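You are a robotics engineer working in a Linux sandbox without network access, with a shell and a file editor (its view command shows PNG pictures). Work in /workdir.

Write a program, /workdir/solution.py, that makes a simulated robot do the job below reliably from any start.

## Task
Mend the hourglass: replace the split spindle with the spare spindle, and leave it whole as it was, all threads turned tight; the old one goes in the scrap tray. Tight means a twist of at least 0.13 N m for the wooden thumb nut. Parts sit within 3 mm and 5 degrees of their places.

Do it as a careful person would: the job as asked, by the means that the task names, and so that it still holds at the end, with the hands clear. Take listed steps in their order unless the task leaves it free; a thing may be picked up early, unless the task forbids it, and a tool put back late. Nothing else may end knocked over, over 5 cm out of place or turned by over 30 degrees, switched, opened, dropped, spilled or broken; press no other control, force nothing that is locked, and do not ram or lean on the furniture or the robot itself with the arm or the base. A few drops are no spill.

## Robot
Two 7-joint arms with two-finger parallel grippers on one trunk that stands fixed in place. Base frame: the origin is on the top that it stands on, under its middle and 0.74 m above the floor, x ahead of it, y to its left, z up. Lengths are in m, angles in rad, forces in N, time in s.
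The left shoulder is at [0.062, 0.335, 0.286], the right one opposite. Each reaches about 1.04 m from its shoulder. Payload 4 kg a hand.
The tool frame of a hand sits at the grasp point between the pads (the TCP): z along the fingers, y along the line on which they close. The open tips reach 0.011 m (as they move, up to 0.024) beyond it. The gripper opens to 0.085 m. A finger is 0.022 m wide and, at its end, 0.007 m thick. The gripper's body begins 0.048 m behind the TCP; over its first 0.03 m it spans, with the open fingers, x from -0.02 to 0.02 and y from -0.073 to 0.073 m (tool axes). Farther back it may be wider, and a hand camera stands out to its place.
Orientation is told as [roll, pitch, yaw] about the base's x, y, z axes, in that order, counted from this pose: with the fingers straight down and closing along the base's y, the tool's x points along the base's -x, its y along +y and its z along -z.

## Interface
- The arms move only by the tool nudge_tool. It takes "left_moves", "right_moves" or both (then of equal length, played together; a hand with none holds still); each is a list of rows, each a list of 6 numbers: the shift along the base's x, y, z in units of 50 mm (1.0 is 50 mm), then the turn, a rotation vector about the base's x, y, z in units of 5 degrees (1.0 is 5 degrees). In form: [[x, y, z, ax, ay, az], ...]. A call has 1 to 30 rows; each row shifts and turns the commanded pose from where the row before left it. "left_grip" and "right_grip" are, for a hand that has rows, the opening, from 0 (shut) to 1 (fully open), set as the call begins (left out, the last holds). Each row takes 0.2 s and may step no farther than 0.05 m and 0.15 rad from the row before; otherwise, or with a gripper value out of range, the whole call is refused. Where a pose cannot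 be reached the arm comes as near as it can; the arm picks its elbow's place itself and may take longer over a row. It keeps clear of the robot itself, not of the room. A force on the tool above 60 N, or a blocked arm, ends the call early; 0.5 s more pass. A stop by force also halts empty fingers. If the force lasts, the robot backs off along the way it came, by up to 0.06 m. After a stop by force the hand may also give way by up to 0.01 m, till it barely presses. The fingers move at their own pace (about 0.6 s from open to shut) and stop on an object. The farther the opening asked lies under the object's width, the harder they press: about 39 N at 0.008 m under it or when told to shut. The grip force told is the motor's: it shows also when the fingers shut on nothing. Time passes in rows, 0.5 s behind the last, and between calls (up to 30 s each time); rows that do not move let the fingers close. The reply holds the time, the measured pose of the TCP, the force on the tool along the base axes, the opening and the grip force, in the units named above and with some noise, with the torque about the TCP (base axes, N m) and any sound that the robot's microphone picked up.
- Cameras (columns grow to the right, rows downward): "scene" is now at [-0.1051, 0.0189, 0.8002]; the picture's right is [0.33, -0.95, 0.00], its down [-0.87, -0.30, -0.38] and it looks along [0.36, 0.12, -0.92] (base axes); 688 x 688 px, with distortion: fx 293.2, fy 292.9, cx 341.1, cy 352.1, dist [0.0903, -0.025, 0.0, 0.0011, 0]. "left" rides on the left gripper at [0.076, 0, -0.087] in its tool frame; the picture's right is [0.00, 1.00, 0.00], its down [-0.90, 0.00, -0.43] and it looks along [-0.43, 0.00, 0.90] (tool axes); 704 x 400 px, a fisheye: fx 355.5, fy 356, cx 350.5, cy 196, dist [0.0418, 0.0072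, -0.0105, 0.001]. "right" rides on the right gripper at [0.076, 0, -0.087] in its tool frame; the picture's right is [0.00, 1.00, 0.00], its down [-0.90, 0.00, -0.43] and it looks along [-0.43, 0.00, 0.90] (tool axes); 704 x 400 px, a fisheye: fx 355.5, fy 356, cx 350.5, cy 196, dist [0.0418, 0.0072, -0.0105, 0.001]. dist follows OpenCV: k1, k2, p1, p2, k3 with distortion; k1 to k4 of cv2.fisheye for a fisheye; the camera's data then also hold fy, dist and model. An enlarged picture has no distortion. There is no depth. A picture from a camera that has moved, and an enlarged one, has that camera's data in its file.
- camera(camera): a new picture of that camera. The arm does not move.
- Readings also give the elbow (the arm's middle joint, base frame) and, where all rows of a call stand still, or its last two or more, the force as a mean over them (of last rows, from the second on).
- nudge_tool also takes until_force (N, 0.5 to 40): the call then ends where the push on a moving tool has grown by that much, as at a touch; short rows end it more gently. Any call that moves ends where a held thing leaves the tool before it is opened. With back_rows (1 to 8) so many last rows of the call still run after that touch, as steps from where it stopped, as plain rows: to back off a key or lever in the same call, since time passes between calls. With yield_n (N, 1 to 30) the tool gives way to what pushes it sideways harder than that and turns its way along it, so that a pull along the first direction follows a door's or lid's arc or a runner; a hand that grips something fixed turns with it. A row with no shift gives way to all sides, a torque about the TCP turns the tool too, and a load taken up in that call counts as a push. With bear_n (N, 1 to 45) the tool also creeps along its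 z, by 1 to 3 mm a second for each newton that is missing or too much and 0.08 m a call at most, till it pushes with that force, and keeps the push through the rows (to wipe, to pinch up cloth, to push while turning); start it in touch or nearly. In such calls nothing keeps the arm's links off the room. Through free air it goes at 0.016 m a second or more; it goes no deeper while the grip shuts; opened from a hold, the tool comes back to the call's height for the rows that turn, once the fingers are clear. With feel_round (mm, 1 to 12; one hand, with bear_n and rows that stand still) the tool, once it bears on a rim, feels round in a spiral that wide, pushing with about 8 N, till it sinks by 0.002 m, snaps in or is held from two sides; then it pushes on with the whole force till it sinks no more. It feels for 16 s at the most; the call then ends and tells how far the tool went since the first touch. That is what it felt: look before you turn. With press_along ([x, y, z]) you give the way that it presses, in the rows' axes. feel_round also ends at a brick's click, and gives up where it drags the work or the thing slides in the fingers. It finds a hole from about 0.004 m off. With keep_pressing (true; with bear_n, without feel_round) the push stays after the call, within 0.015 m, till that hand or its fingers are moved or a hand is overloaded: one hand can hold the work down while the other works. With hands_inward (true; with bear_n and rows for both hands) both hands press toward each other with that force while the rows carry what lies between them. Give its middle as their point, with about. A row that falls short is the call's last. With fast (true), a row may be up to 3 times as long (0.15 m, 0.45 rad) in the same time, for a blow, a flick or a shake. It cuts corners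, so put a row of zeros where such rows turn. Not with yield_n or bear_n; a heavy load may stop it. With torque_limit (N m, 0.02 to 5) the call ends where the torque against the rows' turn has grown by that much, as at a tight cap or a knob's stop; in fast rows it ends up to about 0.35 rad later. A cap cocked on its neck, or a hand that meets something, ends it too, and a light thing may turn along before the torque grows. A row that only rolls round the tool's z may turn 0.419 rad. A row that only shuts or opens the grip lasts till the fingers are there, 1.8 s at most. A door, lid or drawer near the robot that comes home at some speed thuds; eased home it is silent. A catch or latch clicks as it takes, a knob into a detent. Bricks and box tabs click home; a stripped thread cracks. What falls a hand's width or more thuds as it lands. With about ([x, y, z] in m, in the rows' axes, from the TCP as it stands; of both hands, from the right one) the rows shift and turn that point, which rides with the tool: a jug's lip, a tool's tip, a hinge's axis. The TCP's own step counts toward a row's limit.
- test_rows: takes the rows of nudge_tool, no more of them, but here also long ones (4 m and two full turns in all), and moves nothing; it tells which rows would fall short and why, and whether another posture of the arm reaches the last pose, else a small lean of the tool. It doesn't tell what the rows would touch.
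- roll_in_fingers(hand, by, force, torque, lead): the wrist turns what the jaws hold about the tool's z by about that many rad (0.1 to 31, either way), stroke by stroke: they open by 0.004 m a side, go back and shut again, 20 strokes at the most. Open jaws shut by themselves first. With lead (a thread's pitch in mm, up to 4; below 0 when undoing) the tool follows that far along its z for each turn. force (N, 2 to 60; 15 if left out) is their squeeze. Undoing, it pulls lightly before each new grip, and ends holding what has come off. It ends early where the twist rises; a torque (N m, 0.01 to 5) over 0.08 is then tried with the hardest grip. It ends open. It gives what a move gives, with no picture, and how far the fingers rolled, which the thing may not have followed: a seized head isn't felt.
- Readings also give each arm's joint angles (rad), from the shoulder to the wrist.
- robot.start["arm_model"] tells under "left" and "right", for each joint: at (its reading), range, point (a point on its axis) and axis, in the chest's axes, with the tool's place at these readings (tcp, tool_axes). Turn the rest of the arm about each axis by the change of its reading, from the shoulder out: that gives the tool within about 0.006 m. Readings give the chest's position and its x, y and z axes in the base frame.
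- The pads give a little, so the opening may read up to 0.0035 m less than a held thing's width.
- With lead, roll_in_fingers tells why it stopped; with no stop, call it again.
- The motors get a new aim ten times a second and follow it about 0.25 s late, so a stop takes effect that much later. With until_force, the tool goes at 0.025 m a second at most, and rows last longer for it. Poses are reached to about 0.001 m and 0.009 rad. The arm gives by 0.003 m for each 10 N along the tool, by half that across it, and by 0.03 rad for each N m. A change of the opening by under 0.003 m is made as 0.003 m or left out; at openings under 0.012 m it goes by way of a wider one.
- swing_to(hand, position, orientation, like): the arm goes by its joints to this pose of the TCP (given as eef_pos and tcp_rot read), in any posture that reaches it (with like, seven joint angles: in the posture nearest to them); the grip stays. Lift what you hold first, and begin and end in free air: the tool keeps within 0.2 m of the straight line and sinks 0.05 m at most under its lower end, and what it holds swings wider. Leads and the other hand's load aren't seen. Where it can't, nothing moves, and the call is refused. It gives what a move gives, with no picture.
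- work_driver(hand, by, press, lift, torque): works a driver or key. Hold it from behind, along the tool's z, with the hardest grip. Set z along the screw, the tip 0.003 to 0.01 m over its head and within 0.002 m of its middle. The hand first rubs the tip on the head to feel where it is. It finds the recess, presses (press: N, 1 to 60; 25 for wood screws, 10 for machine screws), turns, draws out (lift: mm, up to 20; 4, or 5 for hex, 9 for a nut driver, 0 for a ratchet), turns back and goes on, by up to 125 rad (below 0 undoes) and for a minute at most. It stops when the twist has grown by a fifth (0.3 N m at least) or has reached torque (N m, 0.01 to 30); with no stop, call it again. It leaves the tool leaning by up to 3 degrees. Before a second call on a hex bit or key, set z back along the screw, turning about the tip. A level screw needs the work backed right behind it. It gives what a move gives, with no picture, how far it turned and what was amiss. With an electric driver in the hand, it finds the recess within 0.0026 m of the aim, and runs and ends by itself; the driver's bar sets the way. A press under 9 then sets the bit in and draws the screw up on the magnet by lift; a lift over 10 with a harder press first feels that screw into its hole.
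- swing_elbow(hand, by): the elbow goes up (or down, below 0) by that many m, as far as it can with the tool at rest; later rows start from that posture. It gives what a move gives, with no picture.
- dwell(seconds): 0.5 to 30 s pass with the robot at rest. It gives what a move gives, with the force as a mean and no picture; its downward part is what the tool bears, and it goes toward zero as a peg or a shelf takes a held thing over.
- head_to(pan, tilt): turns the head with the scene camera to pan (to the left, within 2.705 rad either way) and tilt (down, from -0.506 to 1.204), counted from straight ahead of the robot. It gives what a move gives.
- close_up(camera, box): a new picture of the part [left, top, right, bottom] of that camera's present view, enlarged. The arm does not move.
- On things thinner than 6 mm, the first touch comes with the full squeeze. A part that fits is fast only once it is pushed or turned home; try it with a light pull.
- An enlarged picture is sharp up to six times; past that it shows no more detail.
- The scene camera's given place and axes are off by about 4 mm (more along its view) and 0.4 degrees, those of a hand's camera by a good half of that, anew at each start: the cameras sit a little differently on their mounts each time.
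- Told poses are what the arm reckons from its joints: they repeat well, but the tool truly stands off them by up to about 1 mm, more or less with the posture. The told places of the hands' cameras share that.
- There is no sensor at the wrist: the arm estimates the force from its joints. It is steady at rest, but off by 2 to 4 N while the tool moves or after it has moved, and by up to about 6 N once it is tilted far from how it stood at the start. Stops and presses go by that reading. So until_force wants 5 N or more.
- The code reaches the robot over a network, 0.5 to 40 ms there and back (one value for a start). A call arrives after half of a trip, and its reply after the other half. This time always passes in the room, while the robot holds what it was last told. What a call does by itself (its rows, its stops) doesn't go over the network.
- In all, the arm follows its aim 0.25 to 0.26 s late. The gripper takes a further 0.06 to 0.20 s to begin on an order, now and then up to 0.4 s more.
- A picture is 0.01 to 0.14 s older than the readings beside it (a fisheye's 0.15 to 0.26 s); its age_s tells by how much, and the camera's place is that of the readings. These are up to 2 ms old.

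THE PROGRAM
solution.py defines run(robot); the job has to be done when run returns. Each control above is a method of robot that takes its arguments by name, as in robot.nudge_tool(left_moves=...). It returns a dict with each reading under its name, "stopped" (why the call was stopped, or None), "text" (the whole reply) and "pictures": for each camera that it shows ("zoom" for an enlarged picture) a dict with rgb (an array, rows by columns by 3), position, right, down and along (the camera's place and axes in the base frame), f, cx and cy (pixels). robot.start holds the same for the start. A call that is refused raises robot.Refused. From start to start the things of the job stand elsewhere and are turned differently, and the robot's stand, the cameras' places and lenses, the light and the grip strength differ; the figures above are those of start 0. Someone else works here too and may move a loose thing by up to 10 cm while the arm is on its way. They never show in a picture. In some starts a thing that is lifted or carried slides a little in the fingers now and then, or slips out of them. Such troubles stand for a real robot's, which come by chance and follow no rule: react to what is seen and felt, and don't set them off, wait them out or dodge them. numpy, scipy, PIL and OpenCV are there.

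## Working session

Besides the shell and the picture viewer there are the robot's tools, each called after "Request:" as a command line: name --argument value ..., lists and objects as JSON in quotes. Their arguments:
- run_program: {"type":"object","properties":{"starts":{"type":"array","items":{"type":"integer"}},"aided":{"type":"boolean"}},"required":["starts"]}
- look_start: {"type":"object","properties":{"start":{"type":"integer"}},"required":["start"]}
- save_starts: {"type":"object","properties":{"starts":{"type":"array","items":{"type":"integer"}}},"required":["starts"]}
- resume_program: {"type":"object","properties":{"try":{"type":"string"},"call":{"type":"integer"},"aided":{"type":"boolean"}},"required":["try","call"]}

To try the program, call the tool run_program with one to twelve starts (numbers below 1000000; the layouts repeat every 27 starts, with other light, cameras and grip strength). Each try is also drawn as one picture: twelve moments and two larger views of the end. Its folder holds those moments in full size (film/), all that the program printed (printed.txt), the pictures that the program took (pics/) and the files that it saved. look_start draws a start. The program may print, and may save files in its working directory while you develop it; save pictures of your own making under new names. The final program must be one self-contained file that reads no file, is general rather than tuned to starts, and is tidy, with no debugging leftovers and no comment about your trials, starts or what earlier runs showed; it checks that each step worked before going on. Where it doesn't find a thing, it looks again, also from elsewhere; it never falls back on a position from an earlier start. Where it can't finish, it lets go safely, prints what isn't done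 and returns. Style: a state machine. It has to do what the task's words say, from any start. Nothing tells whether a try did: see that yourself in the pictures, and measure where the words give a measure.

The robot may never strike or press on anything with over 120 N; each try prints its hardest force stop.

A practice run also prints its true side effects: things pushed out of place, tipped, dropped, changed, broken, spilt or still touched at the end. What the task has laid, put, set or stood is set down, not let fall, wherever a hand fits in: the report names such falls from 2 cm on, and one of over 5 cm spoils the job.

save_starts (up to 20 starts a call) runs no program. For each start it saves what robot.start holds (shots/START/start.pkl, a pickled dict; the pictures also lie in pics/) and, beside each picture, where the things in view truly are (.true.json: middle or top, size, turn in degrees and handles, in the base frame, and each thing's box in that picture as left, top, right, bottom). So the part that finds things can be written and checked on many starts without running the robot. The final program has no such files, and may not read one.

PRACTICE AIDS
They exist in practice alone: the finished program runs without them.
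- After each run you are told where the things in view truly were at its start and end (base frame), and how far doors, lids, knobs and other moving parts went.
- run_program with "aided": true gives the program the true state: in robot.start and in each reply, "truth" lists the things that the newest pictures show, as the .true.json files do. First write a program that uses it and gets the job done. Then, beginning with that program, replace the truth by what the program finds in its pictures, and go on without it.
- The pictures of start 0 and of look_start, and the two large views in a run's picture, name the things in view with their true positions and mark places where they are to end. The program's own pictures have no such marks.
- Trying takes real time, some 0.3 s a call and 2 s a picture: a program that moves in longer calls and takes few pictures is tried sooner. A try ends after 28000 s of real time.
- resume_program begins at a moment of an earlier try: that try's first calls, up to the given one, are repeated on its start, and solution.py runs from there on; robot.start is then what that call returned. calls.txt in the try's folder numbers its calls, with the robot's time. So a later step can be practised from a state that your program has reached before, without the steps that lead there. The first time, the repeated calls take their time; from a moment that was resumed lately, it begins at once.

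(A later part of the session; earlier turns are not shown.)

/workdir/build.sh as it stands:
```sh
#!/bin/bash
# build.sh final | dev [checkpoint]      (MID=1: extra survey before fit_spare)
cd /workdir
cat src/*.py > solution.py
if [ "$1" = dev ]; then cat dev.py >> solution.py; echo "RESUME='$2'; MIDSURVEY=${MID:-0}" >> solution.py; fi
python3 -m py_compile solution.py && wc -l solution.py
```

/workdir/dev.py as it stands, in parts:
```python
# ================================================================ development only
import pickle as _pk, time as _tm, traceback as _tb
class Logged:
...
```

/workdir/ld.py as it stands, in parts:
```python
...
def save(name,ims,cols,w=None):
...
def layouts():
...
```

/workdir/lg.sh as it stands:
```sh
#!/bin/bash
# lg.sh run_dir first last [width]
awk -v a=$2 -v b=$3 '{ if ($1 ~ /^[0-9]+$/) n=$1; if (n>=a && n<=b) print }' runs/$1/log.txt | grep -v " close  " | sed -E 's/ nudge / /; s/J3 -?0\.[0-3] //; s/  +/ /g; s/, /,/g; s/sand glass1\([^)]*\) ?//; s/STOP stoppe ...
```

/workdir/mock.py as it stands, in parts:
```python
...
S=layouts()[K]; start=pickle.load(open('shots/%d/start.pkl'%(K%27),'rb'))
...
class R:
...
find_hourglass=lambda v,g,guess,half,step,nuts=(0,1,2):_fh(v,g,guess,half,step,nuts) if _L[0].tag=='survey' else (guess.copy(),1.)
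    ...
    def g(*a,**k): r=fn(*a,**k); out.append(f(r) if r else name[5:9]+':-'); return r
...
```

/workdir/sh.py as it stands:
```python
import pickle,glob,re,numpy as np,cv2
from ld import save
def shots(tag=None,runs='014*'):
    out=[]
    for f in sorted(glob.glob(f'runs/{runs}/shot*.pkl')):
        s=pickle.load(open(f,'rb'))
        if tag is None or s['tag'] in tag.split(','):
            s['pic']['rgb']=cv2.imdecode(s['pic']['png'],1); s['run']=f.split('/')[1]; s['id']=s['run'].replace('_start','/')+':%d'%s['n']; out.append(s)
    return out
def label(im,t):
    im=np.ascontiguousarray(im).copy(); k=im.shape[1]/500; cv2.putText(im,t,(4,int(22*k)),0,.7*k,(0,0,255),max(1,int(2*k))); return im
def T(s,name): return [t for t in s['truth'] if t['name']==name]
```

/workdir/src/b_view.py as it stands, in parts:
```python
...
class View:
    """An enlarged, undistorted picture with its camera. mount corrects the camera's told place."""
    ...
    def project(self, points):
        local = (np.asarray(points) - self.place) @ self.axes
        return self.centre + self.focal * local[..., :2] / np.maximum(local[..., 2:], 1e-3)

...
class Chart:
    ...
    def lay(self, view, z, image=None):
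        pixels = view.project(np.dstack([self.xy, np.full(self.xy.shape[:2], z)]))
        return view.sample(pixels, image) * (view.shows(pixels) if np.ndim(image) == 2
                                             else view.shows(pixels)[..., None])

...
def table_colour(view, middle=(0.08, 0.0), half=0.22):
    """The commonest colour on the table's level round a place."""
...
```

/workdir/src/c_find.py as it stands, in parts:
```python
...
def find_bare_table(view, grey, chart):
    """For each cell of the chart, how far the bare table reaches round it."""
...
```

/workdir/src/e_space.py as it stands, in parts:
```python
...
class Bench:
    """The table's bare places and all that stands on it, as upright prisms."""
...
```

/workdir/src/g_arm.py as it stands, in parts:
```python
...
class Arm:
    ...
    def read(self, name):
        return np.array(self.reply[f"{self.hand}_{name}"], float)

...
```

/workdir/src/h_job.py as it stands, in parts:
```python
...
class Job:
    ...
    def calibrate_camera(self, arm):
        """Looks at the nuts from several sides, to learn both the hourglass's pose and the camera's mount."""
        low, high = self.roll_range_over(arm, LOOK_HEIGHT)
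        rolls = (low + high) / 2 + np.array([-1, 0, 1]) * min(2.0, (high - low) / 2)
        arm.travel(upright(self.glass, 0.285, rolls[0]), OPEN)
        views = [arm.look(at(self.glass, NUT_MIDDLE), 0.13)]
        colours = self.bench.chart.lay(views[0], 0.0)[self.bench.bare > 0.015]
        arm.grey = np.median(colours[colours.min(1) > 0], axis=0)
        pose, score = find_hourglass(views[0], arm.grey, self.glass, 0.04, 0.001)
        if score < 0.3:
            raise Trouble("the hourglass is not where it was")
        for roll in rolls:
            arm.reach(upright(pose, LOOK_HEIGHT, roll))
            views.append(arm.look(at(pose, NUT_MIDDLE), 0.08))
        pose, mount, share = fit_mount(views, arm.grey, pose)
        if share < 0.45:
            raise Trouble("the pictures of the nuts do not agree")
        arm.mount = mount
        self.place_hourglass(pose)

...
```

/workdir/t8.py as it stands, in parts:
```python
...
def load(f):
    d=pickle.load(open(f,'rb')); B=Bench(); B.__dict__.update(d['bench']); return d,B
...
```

View /workdir/pics/a.png

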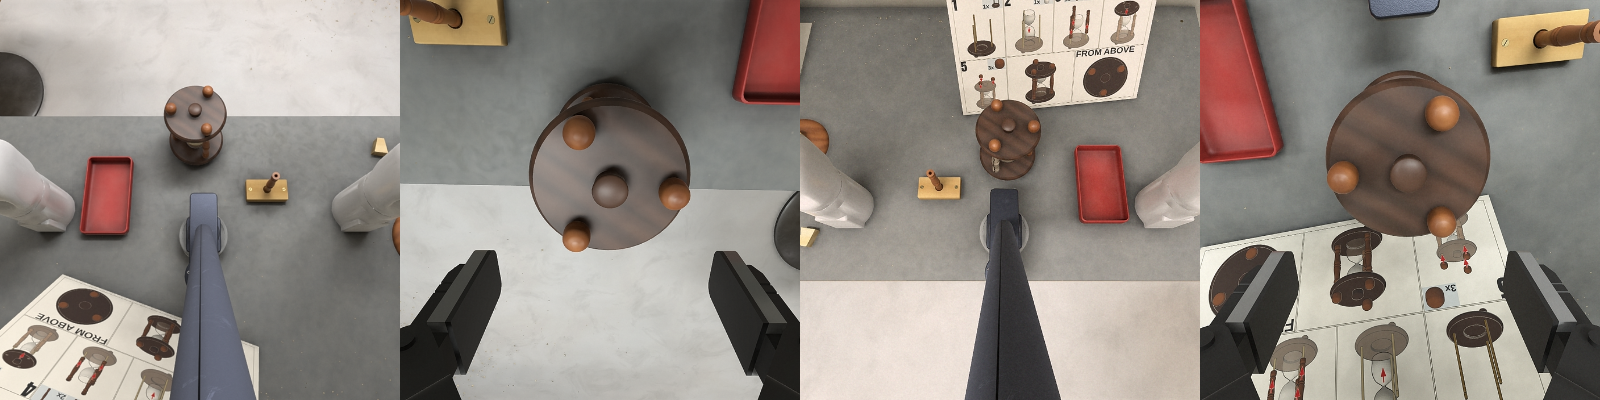

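```bash
cd /workdir; export OMP_NUM_THREADS=1; sed -i 's/find_hourglass(views\[0\], arm.grey, self.glass, 0.04, 0.001)/find_hourglass(views[0], arm.grey, self.glass, 0.09, 0.001)/' src/h_job.py; cat > v8.py <<'E'
import glob,sys
exec(''.join(open(f).read() for f in sorted(glob.glob('src/[a-f]_*.py'))))
from sh import *
for r in sorted(glob.glob('runs/016*')):
    fs=sorted(glob.glob(r+'/shot*.pkl'))[:2]; S=[pickle.load(open(f,'rb')) for f in fs]
    for s in S: s['pic']['rgb']=cv2.imdecode(s['pic']['png'],1)
    v=View(S[0]['pic']); g=table_colour(v); B=Bench(); bare=find_bare_table(v,g,B.chart)
    w=View(S[1]['pic']); c=B.chart.lay(w,0.0)[bare>.015]; g2=np.median(c[c.min(1)>0],axis=0)
    p,sc=find_hourglass(w,g2,S[1]['glass'],0.09,0.001)
    print(r,g.round(),g2.round(),np.round(p,3),round(sc,2),T(S[0],'hourglass base')[0]['centre'], np.round(S[1]['glass'],3), re.findall(r'~ (\w+ \S+)',open(r+'/log.txt').read())[:4])
E
python3 v8.py; sed -n 1,200p mock.py | head -70
```

```text
runs/016_start54 [132. 132. 128.] [126. 129. 125.] [ 0.223  0.019 -0.559] 0.62 [0.222, 0.016, 0.086] [ 0.212  0.012 -0.559] ['find_hourglass 0.56', 'find_tray 0.99', 'find_spare 0.67', 'find_hourglass 0.0']
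runs/016_start57 [137. 132. 125.] [128. 130. 125.] [ 0.177 -0.006  0.489] 0.66 [0.177, -0.008, 0.086] [ 0.18  -0.014  0.489] ['find_hourglass 0.61', 'find_tray 1.0', 'find_spare 0.74', 'find_hourglass 0.31']
runs/016_start58 [137. 135. 127.] [159. 160. 153.] [0.146 0.015 0.524] 0.64 [0.148, 0.014, 0.086] [0.14  0.016 0.524] ['find_hourglass 0.6', 'find_tray 0.99', 'find_spare 0.76', 'find_hourglass 0.01']
runs/016_start60 [155. 162. 166.] [139. 140. 141.] [ 0.205 -0.221 -0.803] 0.56 [0.205, -0.22, 0.086] [ 0.204 -0.218 -0.803] ['find_hourglass 0.5', 'find_tray 0.99', 'find_spare 0.68', 'find_hourglass 0.03']
runs/016_start66 [109. 120. 126.] [111. 109. 109.] [ 0.16  -0.072 -0.942] 0.68 [0.165, -0.075, 0.086] [ 0.162 -0.072 -0.942] ['find_hourglass 0.63', 'find_tray 1.0', 'find_spare 0.74', 'find_hourglass 0.16']
runs/016_start72 [136. 139. 142.] [163. 167. 170.] [ 0.058 -0.148  0.559] 0.6 [0.056, -0.148, 0.086] [ 0.056 -0.152  0.559] ['find_hourglass 0.53', 'find_tray 0.99', 'find_spare 0.52', 'find_hourglass 0.17']
runs/016_start74 [116. 117. 120.] [ 99. 100.  98.] [ 0.165  0.136 -0.908] 0.68 [0.163, 0.134, 0.086] [ 0.16   0.134 -0.908] ['find_hourglass 0.63', 'find_tray 0.99', 'find_spare 0.75', 'find_hourglass 0.12']
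runs/016_start76 [139. 144. 140.] [156. 156. 150.] [ 0.232 -0.03   0.175] 0.56 [0.233, -0.032, 0.086] [ 0.226 -0.036  0.175] ['find_hourglass 0.54', 'find_tray 0.99', 'find_spare 0.69', 'find_hourglass 0.05']
runs/016_start77 [136. 136. 135.] [138. 133. 128.] [ 0.08  -0.144 -0.419] 0.6 [0.082, -0.147, 0.086] [ 0.084 -0.146 -0.384] ['find_hourglass 0.54', 'find_tray 0.99', 'find_spare 0.67', 'find_hourglass 0.11']
runs/016_start78 [117. 128. 134.] [106. 112. 113.] [ 0.135 -0.046  1.012] 0.67 [0.137, -0.049, 0.086] [ 0.128 -0.042  1.012] ['find_hourglass 0.63', 'find_tray 0.99', 'find_spare 0.75', 'find_hourglass 0.14']
runs/016_start79 [127. 125. 120.] [99. 97. 94.] [ 0.159 -0.025  0.454] 0.67 [0.16, -0.024, 0.086] [ 0.162 -0.024  0.489] ['find_hourglass 0.59', 'find_tray 1.0', 'find_spare 0.75', 'find_hourglass 0.09']
runs/016_start80 [ 97. 101. 103.] [125. 126. 123.] [ 0.149 -0.105  0.209] 0.56 [0.15, -0.106, 0.086] [ 0.146 -0.104  0.175] ['find_hourglass 0.57', 'find_tray 0.99', 'find_spare 0.69', 'find_hourglass 0.16']
# dry run of the whole state machine on a surveyed layout; hand vision is stubbed.  mock.py START [split]
import sys,os,re,pickle,time,numpy as np
from ld import *
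K=int(sys.argv[1]); SPLIT=int(sys.argv[2]) if len(sys.argv)>2 else None
S=layouts()[K]; start=pickle.load(open('shots/%d/start.pkl'%(K%27),'rb'))
src=open('solution.py').read(); d='/tmp/mock/%d'%K
os.makedirs(d,exist_ok=True); os.chdir(d); os.system('rm -f %s/*'%d)
exec(src)
base=[t for t in S['truth'] if t['name']=='hourglass base'][0]
class R:
    class Refused(Exception): pass
    def __init__(s):
        s.start={**start,'truth':S['truth']}; s.t=0; s.stop=None
        s.p={h:np.array(start[h+'_eef_pos'],float) for h in SIDE}; s.R={h:Rotation.from_euler('xyz',start[h+'_tcp_rot']) for h in SIDE}; s.g={h:.085 for h in SIDE}; s.f={h:0 for h in SIDE}
    def rep(s,stop=None,**k):
        r=dict(start); r.update(time_s=s.t,stopped=stop,text='',truth=S['truth'],**k)
        for h in SIDE:
            r[h+'_eef_pos']=s.p[h].tolist(); r[h+'_tcp_rot']=s.R[h].as_euler('xyz').tolist(); r[h+'_finger_gap']=s.g[h]; r[h+'_gripper_force']=s.f[h]
            A=s.R[h].as_matrix()@np.diag([-1.,1,-1]); hg=np.cross(UP,-A[:,2]); n=np.linalg.norm(hg); l=hg*np.arctan2(n,-A[2,2])/max(n,1e-9)
            r[h+'_joint angles']=posture(h,np.array([[*s.p[h],*l[:2],bearing(turn(l).T@A[:,0])]]))[0][0].tolist()
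        return r
    def nudge_tool(s,**k):
        stop=None
        for h in SIDE:
            rows=k.get(h+'_moves')
            if rows is None: continue
            assert 1<=len(rows)<=30
            if h+'_grip' in k:
                assert 0<=k[h+'_grip']<=1; g=k[h+'_grip']*.085; tag=_L[0].tag; tilted=s.R[h].apply([0,0,1])[2]<.9
                w=.0145 if tilted or tag in('pull_split','fit_spare') else .0212 if tag in('unscrew','screw_on') else .0255
                s.g[h]=max(g,w); s.f[h]=20*(g<w)
            for r in rows:
                r=np.array(r); assert np.linalg.norm(r[:3])<=1.0001
                a=np.radians(5*r[3:]); z=s.R[h].apply([0,0,1])
                assert np.linalg.norm(a)<=.15 or (np.linalg.norm(np.cross(a,z))<.01 and np.linalg.norm(r[:3])<.02),(r,z)
                s.p[h]=s.p[h]+r[:3]*.05; s.R[h]=Rotation.from_rotvec(a)*s.R[h]
            if k.get('until_force')==5 and len(rows)<30: stop='the force on the tool changed by as much as was asked'; s.p[h]=s.p[h]+[0,0,.003]
            s.t+=.2*len(rows)+.5
        return s.rep(stop)
    def swing_to(s,hand,position,orientation,like):
        s.p[hand]=np.array(position); s.R[hand]=Rotation.from_euler('xyz',orientation); s.t+=3; return s.rep()
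    def head_to(s,**k): return s.rep()
    def roll_in_fingers(s,hand,**k): s.g[hand]=.03; s.f[hand]=0; s.t+=10; return s.rep('the twist at the wrist rose to the torque asked for')
    def camera(s,camera): return dict(text='',pictures={'scene':S['scene']})
    def close_up(s,camera,box):
        assert box[2]>box[0] and box[3]>box[1],box
        return dict(text='',pictures={'zoom':S['zoom'] if camera=='scene' else S['views'][0][0]})
def cc(self,arm): arm.grey=table_colour(self.overviews[0]); self.place_hourglass(np.array([*base['centre'][:2],np.radians(base['yaw']-90)]))
Job.calibrate_camera=cc
_fh=find_hourglass
find_hourglass=lambda v,g,guess,half,step,nuts=(0,1,2):_fh(v,g,guess,half,step,nuts) if _L[0].tag=='survey' else (guess.copy(),1.)
match_outlines=lambda v,parts,guess,spans:(parts(guess),(np.array(guess,float),np.ones(3)))[1]
fit_outlines=lambda sights,guess,spread,start=None:(sights(np.array(guess)),(np.array(guess,float),np.ones(8)))[1]
_ft=find_tray; find_tray=lambda v,g,m,h:_ft(v,g,m,h) if h>.3 else (m.copy(),1.)
_fs=find_spare; find_spare=lambda v,g,m,h,s:_fs(v,g,m,h,s) if h>.3 else (m.copy(),1.)
_nm=nut_marks; bump=lambda ch:1-np.linalg.norm(ch.xy-ch.xy.mean((0,1)),axis=2)
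nut_marks=lambda v,g,ch,f:_nm(v,g,ch,f) if ch.step>.001 else bump(ch)
_rm=rod_marks; rod_marks=lambda v,g,ch:_rm(v,g,ch) if ch.step>.001 else bump(ch)
tray_filling=lambda *a:.2
find_split=lambda *a:(SPLIT or 0,1.)
out=[]
def tell(name,f):
    fn=globals()[name]
    def g(*a,**k): r=fn(*a,**k); out.append(f(r) if r else name[5:9]+':-'); return r
    globals()[name]=g
tell('plan_hold',lambda p:'[H%s m%.1f spin%.0f %s]'%(p['hand'][0],p['merit']-2*len(p['nuts']),np.degrees(p['spin']),''.join(map(str,p['nuts']))))
for n in 'pulling fetching capping lifting'.split(): tell('plan_'+n,lambda p,n=n:'%s%s%.3f'%(n[:4],p['hand'][0],p['merit']))
t0=time.time(); run(R()); print(K%27,' '.join(out),'%.0fs'%(time.time()-t0))
```

```bash
cd /workdir; sed -i 's/^import pickle as _pk, time as _tm, traceback as _tb/&\nMOST_TROUBLES=4/' dev.py; MID=1 ./build.sh dev
```

```text
1822 solution.py
```

Request:
run_program --starts '[57,72,76,79]' --aided true

```text
start 57: the program ran to its end; ended at 1523 s after 515 calls; force stops 0; side effects: none; picture: runs/017_start57/film.png
truly, at the start (base frame, m): hourglass base middle [0.177, -0.008, 0.086], turned -122.0 degrees; sand glass middle [0.177, -0.008, 0.087], turned -122.0 degrees; cherry spindle middle [0.175, -0.055, 0.087], turned -122.0 degrees; cherry spindle middle [0.218, 0.014, 0.087], turned -122.0 degrees; spare spindle middle [0.098, 0.14, 0.068], turned -90.0 degrees; hourglass top middle [0.177, -0.008, 0.162], turned -122.0 degrees; wooden thumb nut middle [0.175, -0.055, 0.173], turned -122.0 degrees; wooden thumb nut middle [0.218, 0.014, 0.173], turned -122.0 degrees; wooden thumb nut middle [0.137, 0.017, 0.173], turned -122.0 degrees; split spindle middle [0.137, 0.017, 0.087], turned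 -122.0 degrees; scrap tray top [0.108, -0.21, 0.004], turned 0.0 degrees; hourglass leaflet middle [0.397, -0.102, 0.133], turned -84.0 degrees
truly, at the end (base frame, m): hourglass base middle [0.169, -0.002, 0.086], turned 142.0 degrees; sand glass middle [0.169, -0.002, 0.087], turned 141.0 degrees; cherry spindle middle [0.122, 0.005, 0.087], turned 146.0 degrees; cherry spindle middle [0.186, -0.046, 0.087], turned 141.0 degrees; spare spindle middle [0.198, 0.035, 0.087], turned 27.0 degrees; hourglass top middle [0.169, -0.002, 0.162], turned 141.0 degrees; wooden thumb nut middle [0.122, 0.005, 0.173], turned 106.0 degrees; wooden thumb nut middle [0.186, -0.046, 0.173], turned -28.0 degrees; wooden thumb nut middle [-0.04, 0.115, 0.011], turned -14.0 degrees; split spindle middle [0.119, -0.21, 0.011], turned 90.0 degrees; scrap tray top [0.105, -0.21, 0.004], turned 0.0 degrees
Could not lay the split spindle in the tray: the left arm was stopped (stopped in row 5 (left hand): the arm was blocked (arm near the other arm); the commanded pose is now the measured one).
Could not put the top back: the right arm was stopped (stopped in row 4 (right hand): the held thing left the tool; the commanded pose is now the measured one).
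Could not put a nut back and tighten it: the nut is not where it was.
Could not steady the hourglass: no hand can get at a spindle.
Could not steady the hourglass: no hand can get at a spindle.
Not done: put a nut back and tighten it; turn the hourglass back to how it stood; check the hourglass.
end t1523 w4191 n515

start 72: the program ran to its end; ended at 125 s after 59 calls; force stops 0; side effects: none; picture: runs/017_start72/film.png
truly, at the start (base frame, m): hourglass base middle [0.056, -0.148, 0.086], turned 121.0 degrees; sand glass middle [0.056, -0.148, 0.087], turned 121.0 degrees; cherry spindle middle [0.015, -0.126, 0.087], turned 121.0 degrees; cherry spindle middle [0.057, -0.195, 0.087], turned 121.0 degrees; spare spindle middle [0.152, -0.14, 0.068], turned 90.0 degrees; hourglass top middle [0.056, -0.148, 0.162], turned 121.0 degrees; wooden thumb nut middle [0.015, -0.126, 0.173], turned 121.0 degrees; wooden thumb nut middle [0.057, -0.195, 0.173], turned 121.0 degrees; wooden thumb nut middle [0.096, -0.124, 0.173], turned 121.0 degrees; split spindle middle [0.096, -0.124, 0.087], turned 121.0 degrees; scrap tray top [0.194, 0.045, 0.004], turned 148.0 degrees; pale segment middle [0.257, -0.41, 0.011], turned 172.0 degrees; red segment middle [0.257, -0.48, 0.011], turned 175.0 degrees; pale segment middle [0.257, -0.55, 0.011], turned -157.0 degrees; pale segment middle [0.187, -0.41, 0.011], turned 173.0 degrees; dark segment middle [0.187, -0.48, 0.011], turned 171.0 degrees
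truly, at the end (base frame, m): hourglass base middle [0.056, -0.148, 0.086], turned 121.0 degrees; sand glass middle [0.056, -0.148, 0.087], turned 121.0 degrees; cherry spindle middle [0.015, -0.126, 0.087], turned 121.0 degrees; cherry spindle middle [0.057, -0.195, 0.087], turned 121.0 degrees; spare spindle middle [0.152, -0.14, 0.068], turned 90.0 degrees; hourglass top middle [0.056, -0.148, 0.162], turned 121.0 degrees; wooden thumb nut middle [0.015, -0.126, 0.173], turned 121.0 degrees; wooden thumb nut middle [0.057, -0.195, 0.173], turned 121.0 degrees; wooden thumb nut middle [0.096, -0.124, 0.173], turned 121.0 degrees; split spindle middle [0.096, -0.124, 0.087], turned 121.0 degrees; scrap tray top [0.194, 0.045, 0.004], turned 148.0 degrees; scrap tray middle [0.194, 0.045, 0.015], turned 148.0 degrees; bowl foot middle [0.047, -0.475, 0.02], turned 90.0 degrees; pale segment middle [0.187, -0.41, 0.011], turned 173.0 degrees; hourglass leaflet middle [-0.111, 0.294, 0.133], turned 90.0 degrees; pale segment middle [0.257, -0.41, 0.011], turned 172.0 degrees
Could not steady the hourglass: the left hand does not reach its place.
Could not withdraw the hands: the right arm was stopped (stopped in row 3 (right hand): the arm was blocked (hand on something outside); the commanded pose is now the measured one).
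Could not withdraw the hands: the right arm was stopped (stopped in row 2 (right hand): the arm was blocked (hand on something outside); the commanded pose is now the measured one).
Could not withdraw the hands: the right arm was stopped (stopped in row 2 (right hand): the arm was blocked (hand on something outside); the commanded pose is now the measured one).
Could not withdraw the hands: the right arm was stopped (stopped in row 2 (right hand): the arm was blocked (hand on something outside); the commanded pose is now the measured one).
Not done: take a nut off; take a nut off; take a nut off; take the top off; take the split spindle off; lay the split spindle in the tray; fit the spare spindle; put the top back; put a nut back and tighten it; put a nut back and tighten it; put a nut back and tighten it; turn the hourglass back to how it stood; check the hourglass.
Could not let go of everything: the right arm was stopped (stopped in row 3 (right hand): the arm was blocked (hand on something outside); the commanded pose is now the measured one).
end t125 w85 n59

start 76: the program ran to its end; ended at 1437 s after 453 calls; force stops 0; side effects: none; picture: runs/017_start76/film.png
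truly, at the start (base frame, m): hourglass base middle [0.233, -0.032, 0.086], turned 99.0 degrees; sand glass middle [0.233, -0.032, 0.087], turned 99.0 degrees; cherry spindle middle [0.203, 0.004, 0.087], turned 99.0 degrees; cherry spindle middle [0.216, -0.076, 0.087], turned 99.0 degrees; spare spindle middle [0.152, -0.19, 0.068], turned 90.0 degrees; hourglass top middle [0.233, -0.032, 0.162], turned 99.0 degrees; wooden thumb nut middle [0.203, 0.004, 0.173], turned 99.0 degrees; wooden thumb nut middle [0.216, -0.076, 0.173], turned 99.0 degrees; wooden thumb nut middle [0.279, -0.024, 0.173], turned 99.0 degrees; scrap tray top [0.142, 0.16, 0.004], turned 180.0 degrees
truly, at the end (base frame, m): hourglass base middle [0.243, 0.005, 0.086], turned 58.0 degrees; sand glass middle [0.243, 0.005, 0.087], turned 58.0 degrees; cherry spindle middle [0.244, 0.052, 0.087], turned 56.0 degrees; cherry spindle middle [0.201, -0.017, 0.087], turned 58.0 degrees; spare spindle middle [0.283, -0.019, 0.087], turned 80.0 degrees; hourglass top middle [0.243, 0.005, 0.162], turned 58.0 degrees; wooden thumb nut middle [0.244, 0.052, 0.173], turned -115.0 degrees; wooden thumb nut middle [0.272, -0.174, 0.011], turned 142.0 degrees; wooden thumb nut middle [0.294, 0.09, 0.011], turned -69.0 degrees; split spindle middle [0.153, 0.157, 0.011], turned 90.0 degrees; scrap tray top [0.139, 0.16, 0.004], turned -180.0 degrees; pale segment middle [0.257, -0.46, 0.011], turned 172.0 degrees
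Could not put the top back: the left arm was stopped (stopped in row 6 (left hand): the held thing left the tool; the commanded pose is now the measured one).
Could not put a nut back and tighten it: the nut does not get tight.
Could not steady the hourglass: the hourglass has been moved.
Could not put a nut back and tighten it: the nut is out of reach.
Could not put a nut back and tighten it: the nut is out of reach.
Not done: put a nut back and tighten it; put a nut back and tighten it; turn the hourglass back to how it stood; check the hourglass.
end t1437 w3644 n453

start 79: the program ran to its end; ended at 1512 s after 486 calls; force stops 0; side effects: none; picture: runs/017_start79/film.png
truly, at the start (base frame, m): hourglass base middle [0.16, -0.024, 0.086], turned -123.0 degrees; sand glass middle [0.16, -0.024, 0.087], turned -123.0 degrees; cherry spindle middle [0.157, -0.071, 0.087], turned -123.0 degrees; cherry spindle middle [0.202, -0.002, 0.087], turned -123.0 degrees; spare spindle middle [0.098, 0.14, 0.068], turned -90.0 degrees; hourglass top middle [0.16, -0.024, 0.162], turned -123.0 degrees; wooden thumb nut middle [0.157, -0.071, 0.173], turned -123.0 degrees; wooden thumb nut middle [0.202, -0.002, 0.173], turned -123.0 degrees; wooden thumb nut middle [0.12, 0.002, 0.173], turned -123.0 degrees; split spindle middle [0.12, 0.002, 0.087], turned -123.0 degrees; scrap tray top [0.108, -0.21, 0.004], turned 0.0 degrees; hourglass leaflet middle [0.471, -0.152, 0.133], turned -84.0 degrees
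truly, at the end (base frame, m): hourglass base middle [0.161, -0.024, 0.086], turned -127.0 degrees; sand glass middle [0.161, -0.024, 0.087], turned -127.0 degrees; cherry spindle middle [0.155, -0.07, 0.087], turned -126.0 degrees; cherry spindle middle [0.204, -0.005, 0.087], turned -121.0 degrees; spare spindle middle [0.123, 0.005, 0.087], turned -90.0 degrees; hourglass top middle [0.161, -0.024, 0.162], turned -127.0 degrees; wooden thumb nut middle [0.155, -0.07, 0.173], turned 66.0 degrees; wooden thumb nut middle [0.204, -0.006, 0.173], turned 54.0 degrees; wooden thumb nut middle [0.123, 0.004, 0.173], turned 65.0 degrees; split spindle middle [0.118, -0.214, 0.011], turned -90.0 degrees; scrap tray top [0.105, -0.21, 0.004], turned 0.0 degrees
Could not lay the split spindle in the tray: the left arm was stopped (stopped in row 5 (left hand): the arm was blocked (arm near the other arm); the commanded pose is now the measured one).
Could not put the top back: the top is not where it was.
The hourglass is mended.
end t1512 w4409 n486
```

```bash
cd /workdir; ./lg.sh 017_start72 10 52 230; grep -n "^==\|^!!" runs/017_start57/log.txt | cut -d: -f2- | cut -c1-60 | tr '\n' ';'; echo; grep -n "^==\|^!!" runs/017_start76/log.txt | cut -d: -f2- | cut -c1-60 | tr '\n' ';'; echo; grep -n "^==\|^!!" runs/017_start79/log.txt | cut -d: -f2- | cut -c1-60 | tr '\n' ';'
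```

```text
10 l n4 [58.2,-148.0,225.0] r[-24.9] F[-0.6,0.1,0.5] Tz-0.07 g85.3/0
11 l n1 [58.2,-148.0,225.0] r[-24.9] F[-0.6,0.1,0.5] Tz-0.08 g85.3/0
13 l n17 [58.0,-147.9,225.2] r[89.6] F[1.2,0.6,-0.3] Tz-0.09 g85.3/0 J3 0.4
14 l n1 [58.1,-147.9,225.1] r[89.6] F[1.2,0.5,-0.4] Tz-0.09 g85.3/0 J3 0.4
16 l n17 [58.3,-148.3,224.5] r[-155.8] F[0.8,0.5,0.7] Tz0.07 g85.3/0 J3 0.9
17 l n1 [58.3,-148.4,224.8] r[-155.9] F[0.8,0.5,0.8] Tz0.08 g85.3/0 J3 0.9
 ~ fit_mount 0.8 
 > calibrate_camera None [57.9,-148.7,548.1]
19 l n6 [58.2,-147.9,350.0] r[-155.9] F[-0.3,0.3,0.1] Tz0.04 g85.3/0 J3 1.0 | pale segment1(257,-410,11 y172 t0) pale segment2(187,-410,11 y173 t0)
20 swing l n0 [330.0,399.9,450.4] r[91.1] F[0.1,-1.1,0.5] Tz0.0 g85.3/0
21 swing r n0 [57.6,-148.3,350.3] r[155.9] F[0.6,1.1,1.6] Tz0.03 g85.3/0 | pale segment1(187,-410,11 y173 t0)
22 r n6 [57.8,-149.5,284.9] r[155.9] F[0.1,0.0,0.2] Tz-0.11 g85.3/0 | pale segment2(257,-410,11 y172 t0)
23 r n1 [57.9,-149.4,285.2] r[155.9] F[0.1,0.1,0.2] Tz-0.1 g85.3/0
 ~ find_hourglass 0.71 [59.9,-149.7,548.1]
25 r n4 [60.3,-149.4,224.4] r[156.0] F[-0.1,0.0,0.6] Tz-0.06 g85.3/0
26 r n1 [60.3,-149.4,224.7] r[156.0] F[-0.1,-0.1,0.5] Tz-0.06 g85.3/0
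28 r n17 [59.7,-149.6,225.5] r[-89.1] F[0.8,1.1,0.2] Tz-0.19 g85.3/0
29 r n1 [59.7,-149.6,225.5] r[-89.2] F[0.8,1.0,0.2] Tz-0.19 g85.3/0
31 r n17 [59.9,-149.8,224.3] r[25.4] F[-0.3,1.1,-0.7] Tz-0.05 g85.3/0 J3 0.6
32 r n1 [59.9,-149.7,224.3] r[25.3] F[-0.3,1.1,-0.7] Tz-0.05 g85.3/0 J3 0.6
 ~ fit_mount 0.76 
 > calibrate_camera None [56.2,-148.6,551.7]
34 r n6 [60.0,-149.9,349.6] r[25.3] F[0.3,0.3,-1.0] Tz-0.14 g85.3/0 J3 0.4
35 swing r n0 [330.2,-400.1,449.9] r[-91.0] F[0.5,1.9,-1.2] Tz0.0 g85.3/0 | pale segment1(257,-410,11 y172 t0)
 ~ find_tray 0.99 [192.0,45.0,2565.6]
 ~ find_spare 0.51 [156.0,-142.0]
== steady 35 t87
36 swing r n0 [-64.0,-128.4,349.6] r[0.5,-51.7,1.2] F[2.4,-1.2,0.5] Tz0.2 g85.3/0
37 r n9 [-64.1,-128.4,121.2] r[-0.3,-52.2,1.8] F[-0.1,-0.8,0.0] Tz0.15 g27.9/0 | pale segment1(187,-410,11 y173 t0)
38 swing l n0 [56.2,-148.6,350.3] r[100.1] F[0.6,0.2,0.6] Tz0.06 g85.3/0
39 l n8 [55.7,-149.0,281.5] r[100.2] F[1.0,-0.7,0.5] Tz0.1 g85.3/0
40 l n2 [55.8,-148.8,281.8] r[100.2] F[1.0,-0.7,0.4] Tz0.11 g85.3/0
41 l n3 [55.8,-148.8,281.7] r[100.2] F[1.0,-0.7,0.3] Tz0.11 g85.3/0
42 l n3 [55.8,-148.8,281.7] r[100.2] F[1.0,-0.7,0.3] Tz0.11 g85.3/0
43 l n3 [55.8,-148.8,281.7] r[100.2] F[1.0,-0.7,0.4] Tz0.11 g85.3/0
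!! steady the left hand does not reach its place
== recover 43 t111
44 l n1 [55.8,-148.8,281.7] r[100.2] F[1.0,-0.7,0.3] Tz0.11 g85.3/0
45 l n6 [55.9,-147.8,406.3] r[100.2] F[1.2,0.2,-0.9] Tz0.03 g85.3/0
46 r n1 [-64.3,-128.8,121.1] r[-0.3,-52.1,1.8] F[0.3,-0.8,-0.4] Tz0.11 g27.9/0
47 r n3 [-76.1,-131.4,141.8] r[-1.0,-53.2,2.1] F[1.9,-0.3,-1.5] Tz-0.17 g27.9/0 STOP stopped in row 3 (right hand): the arm was blocked (hand on something outside); the commanded pose is now the measured one ['the right wrist lean
!! recover the right arm was stopped (stopped in row 3 (right hand): the arm was blocked (hand on something outside); the commanded pose is now the measured one)
== recover 47 t115
48 l n1 [56.0,-147.9,406.1] r[100.2] F[1.3,0.5,-0.6] Tz0.04 g85.3/0 ['hardest press of base,trunk or arm so far: 55 N','stops so far: 1']
49 r n1 [-76.1,-131.4,141.7] r[-1.0,-53.2,2.1] F[1.9,-0.3,-1.5] Tz-0.17 g27.9/0 ['hardest press of base,trunk or arm so far: 55 N','stops so far: 1']
50 r n3 [-72.5,-133.5,148.1] r[-1.7,-54.5,2.5] F[1.1,0.2,-1.3] Tz-0.14 g27.9/0 STOP stopped in row 2 (right hand): the arm was blocked (hand on something outside); the commanded pose is now the measured one ['the right wrist leant
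!! recover the right arm was stopped (stopped in row 2 (right hand): the arm was blocked (hand on something outside); the commanded pose is now the measured one)
== recover 50 t117
51 l n1 [55.8,-147.9,406.1] r[100.2] F[1.4,0.4,-0.8] Tz0.05 g85.3/0 ['the right wrist leant on something,up to 5 N','hardest press of base,trunk or arm so far: 55 N','stops so far: 2']
52 r n1 [-72.5,-133.4,148.1] r[-1.7,-54.5,2.5] F[1.1,0.1,-1.3] Tz-0.13 g27.9/0 ['the right wrist leant on something,up to 5 N','hardest press of base,trunk or arm so far: 55 N','stops so far: 2']
== survey 0 t0;== calibrate 5 t8;== steady 35 t72;== steady 49 t94;== steady 65 t115;== unscrew 75 t137;== unscrew 108 t288;== let_go 140 t434;== steady 146 t454;== steady 161 t478;== unscrew 171 t502;== let_go 204 t652;== lift_top 210 t674;== pull_split 224 t704;== scrap 245 t749;!! scrap the left arm was stopped (stopped in row 5 (left ha;== recover 261 t772;== survey 264 t775;== scrap 268 t786;== survey 272 t794;== fit_spare 277 t802;== fit_top 298 t844;!! fit_top the right arm was stopped (stopped in row 4 (righ;== recover 318 t874;== survey 321 t878;== fit_top 325 t884;== steady 352 t931;== screw_on 363 t964;== screw_on 407 t1135;!! screw_on the nut is not where it was;== recover 418 t1152;== let_go 420 t1155;== survey 425 t1177;== steady 428 t1178;== steady 442 t1203;== screw_on 452 t1226;== let_go 502 t1486;== steady 508 t1507;!! steady no hand can get at a spindle;== recover 508 t1507;== survey 510 t1514;== steady 513 t1515;!! steady no hand can get at a spindle;== give_up 513 t1515;== recover 513 t1515;
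== survey 0 t0;== calibrate 5 t7;== steady 35 t70;== unscrew 44 t99;== unscrew 77 t250;== let_go 114 t405;== steady 120 t428;== unscrew 129 t454;== let_go 162 t602;== lift_top 168 t628;== pull_split 181 t658;== scrap 198 t701;== survey 216 t725;== fit_spare 221 t738;== fit_top 245 t790;!! fit_top the left arm was stopped (stopped in row 6 (left ;== recover 262 t817;== survey 265 t821;== fit_top 269 t829;== steady 296 t877;== screw_on 306 t900;!! screw_on the nut does not get tight;== recover 364 t1122;== let_go 366 t1125;== survey 371 t1142;== steady 374 t1142;!! steady the hourglass has been moved;== recover 380 t1167;== survey 385 t1174;== steady 390 t1189;== screw_on 399 t1218;== screw_on 427 t1356;!! screw_on the nut is out of reach;== recover 427 t1356;== let_go 429 t1359;== survey 434 t1385;== steady 437 t1386;== screw_on 446 t1414;!! screw_on the nut is out of reach;== give_up 446 t1414;== recover 446 t1414;== let_go 448 t1417;
== survey 0 t0;== calibrate 6 t10;== steady 36 t73;== unscrew 45 t101;== unscrew 82 t256;== let_go 115 t404;== steady 121 t423;== unscrew 130 t451;== let_go 164 t598;== lift_top 170 t628;== pull_split 186 t661;== scrap 206 t706;!! scrap the left arm was stopped (stopped in row 5 (left ha;== recover 222 t730;== survey 225 t733;== scrap 229 t744;== survey 233 t753;== fit_spare 238 t760;== fit_top 262 t806;!! fit_top the top is not where it was;== recover 278 t829;== survey 281 t834;== fit_top 285 t840;== steady 312 t888;== screw_on 323 t922;== screw_on 370 t1095;== let_go 414 t1257;== steady 420 t1276;== screw_on 429 t1302;== let_go 474 t1469;== turn_back 480 t1497;== inspect 480 t1497;
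```

View /workdir/runs/017_start72/film.png

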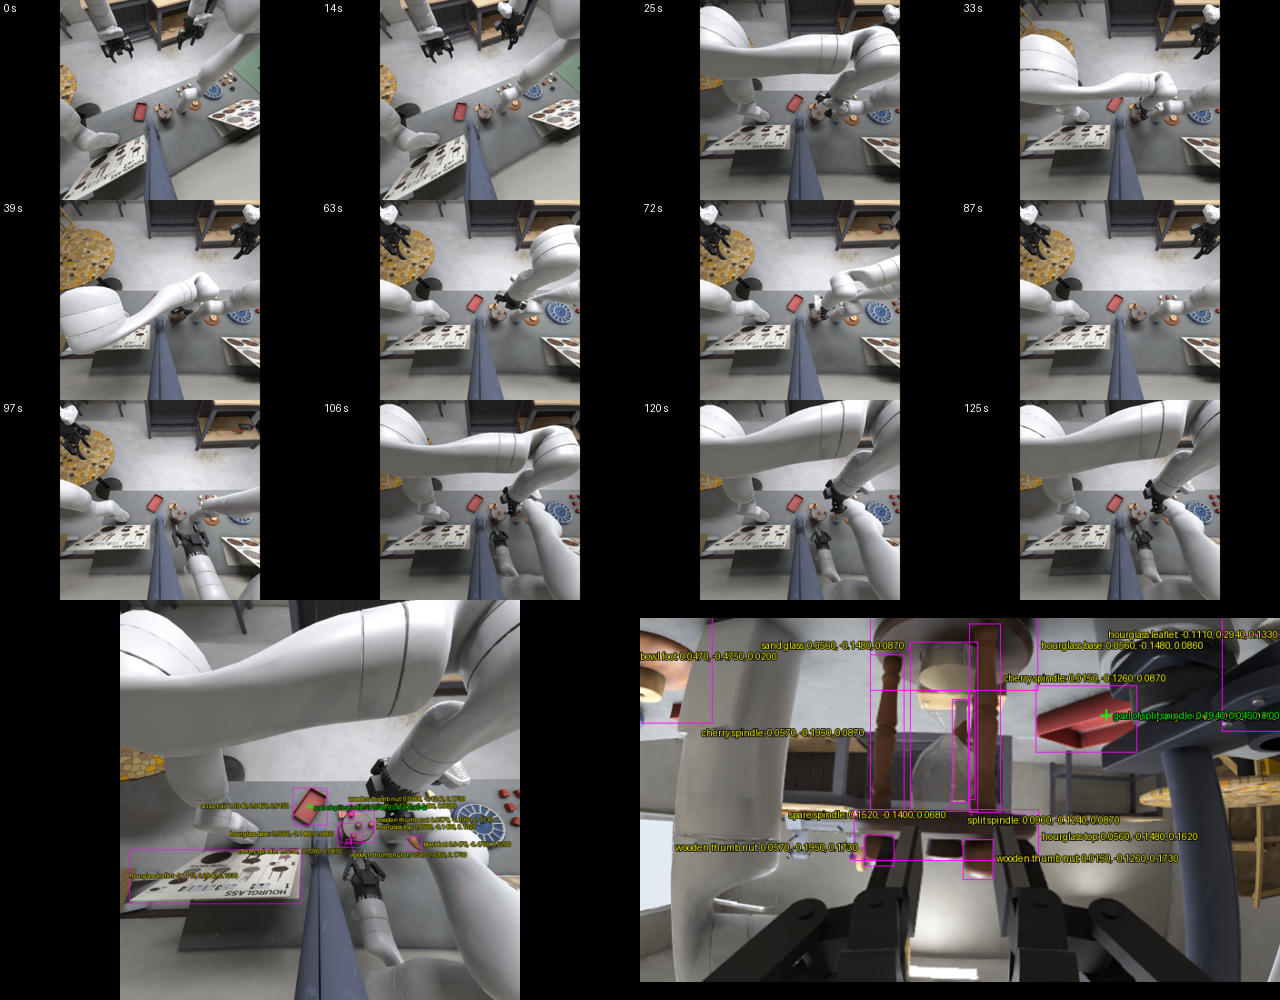

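```bash
cd /workdir; grep -m2 "leant" runs/017_start72/log.txt | cut -c300-700; ls runs/017_start72/ runs/017_start72/pics | grep -v pkl | head -30 | tr '\n' ' '; cat > w1.py <<'E'
import glob,sys
exec(''.join(open(f).read() for f in sorted(glob.glob('src/[a-f]_*.py'))))
from ld import *
ims=[]
for k in (18,23,6,3,20,0):
    s=layouts()[k]; v=View(s['scene']); im=s['scene']['rgb'].copy()
    for x in np.arange(-.6,.81,.1):
        p=v.project([(x,0.15,0)])[0]; cv2.putText(im,'%.1f'%x,(int(p[0]),int(p[1])),0,.45,(255,0,0),1)
    ims.append(cv2.resize(im,(520,520)))
save('pics/a.png',ims,3)
E
python3 w1.py
```

```text
of base, trunk or arm so far: 55 N', 'stops so far: 1', 'stopped in row 3 (right hand): the arm was blocked (hand on something outside); the commanded pose is now the measured one'] | 
f base, trunk or arm so far: 55 N', 'stops so far: 2', 'stopped in row 2 (right hand): the arm was blocked (hand on something outside); the commanded pose is now the measured one'] | 
runs/017_start72/: calls.txt film film.png log.txt pics printed.txt solution.py  runs/017_start72/pics: 000_left.json 000_left.png 000_right.json 000_right.png 000_scene.json 000_scene.png 005_scene.json 005_scene.png 006_zoom.json 006_zoom.png 011_zoom.json 011_zoom.png 014_zoom.json 014_zoom.png 018_zoom.json 018_zoom.png 022_zoom.json 022_zoom.png 030_zoom.json 030_zoom.png 
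```

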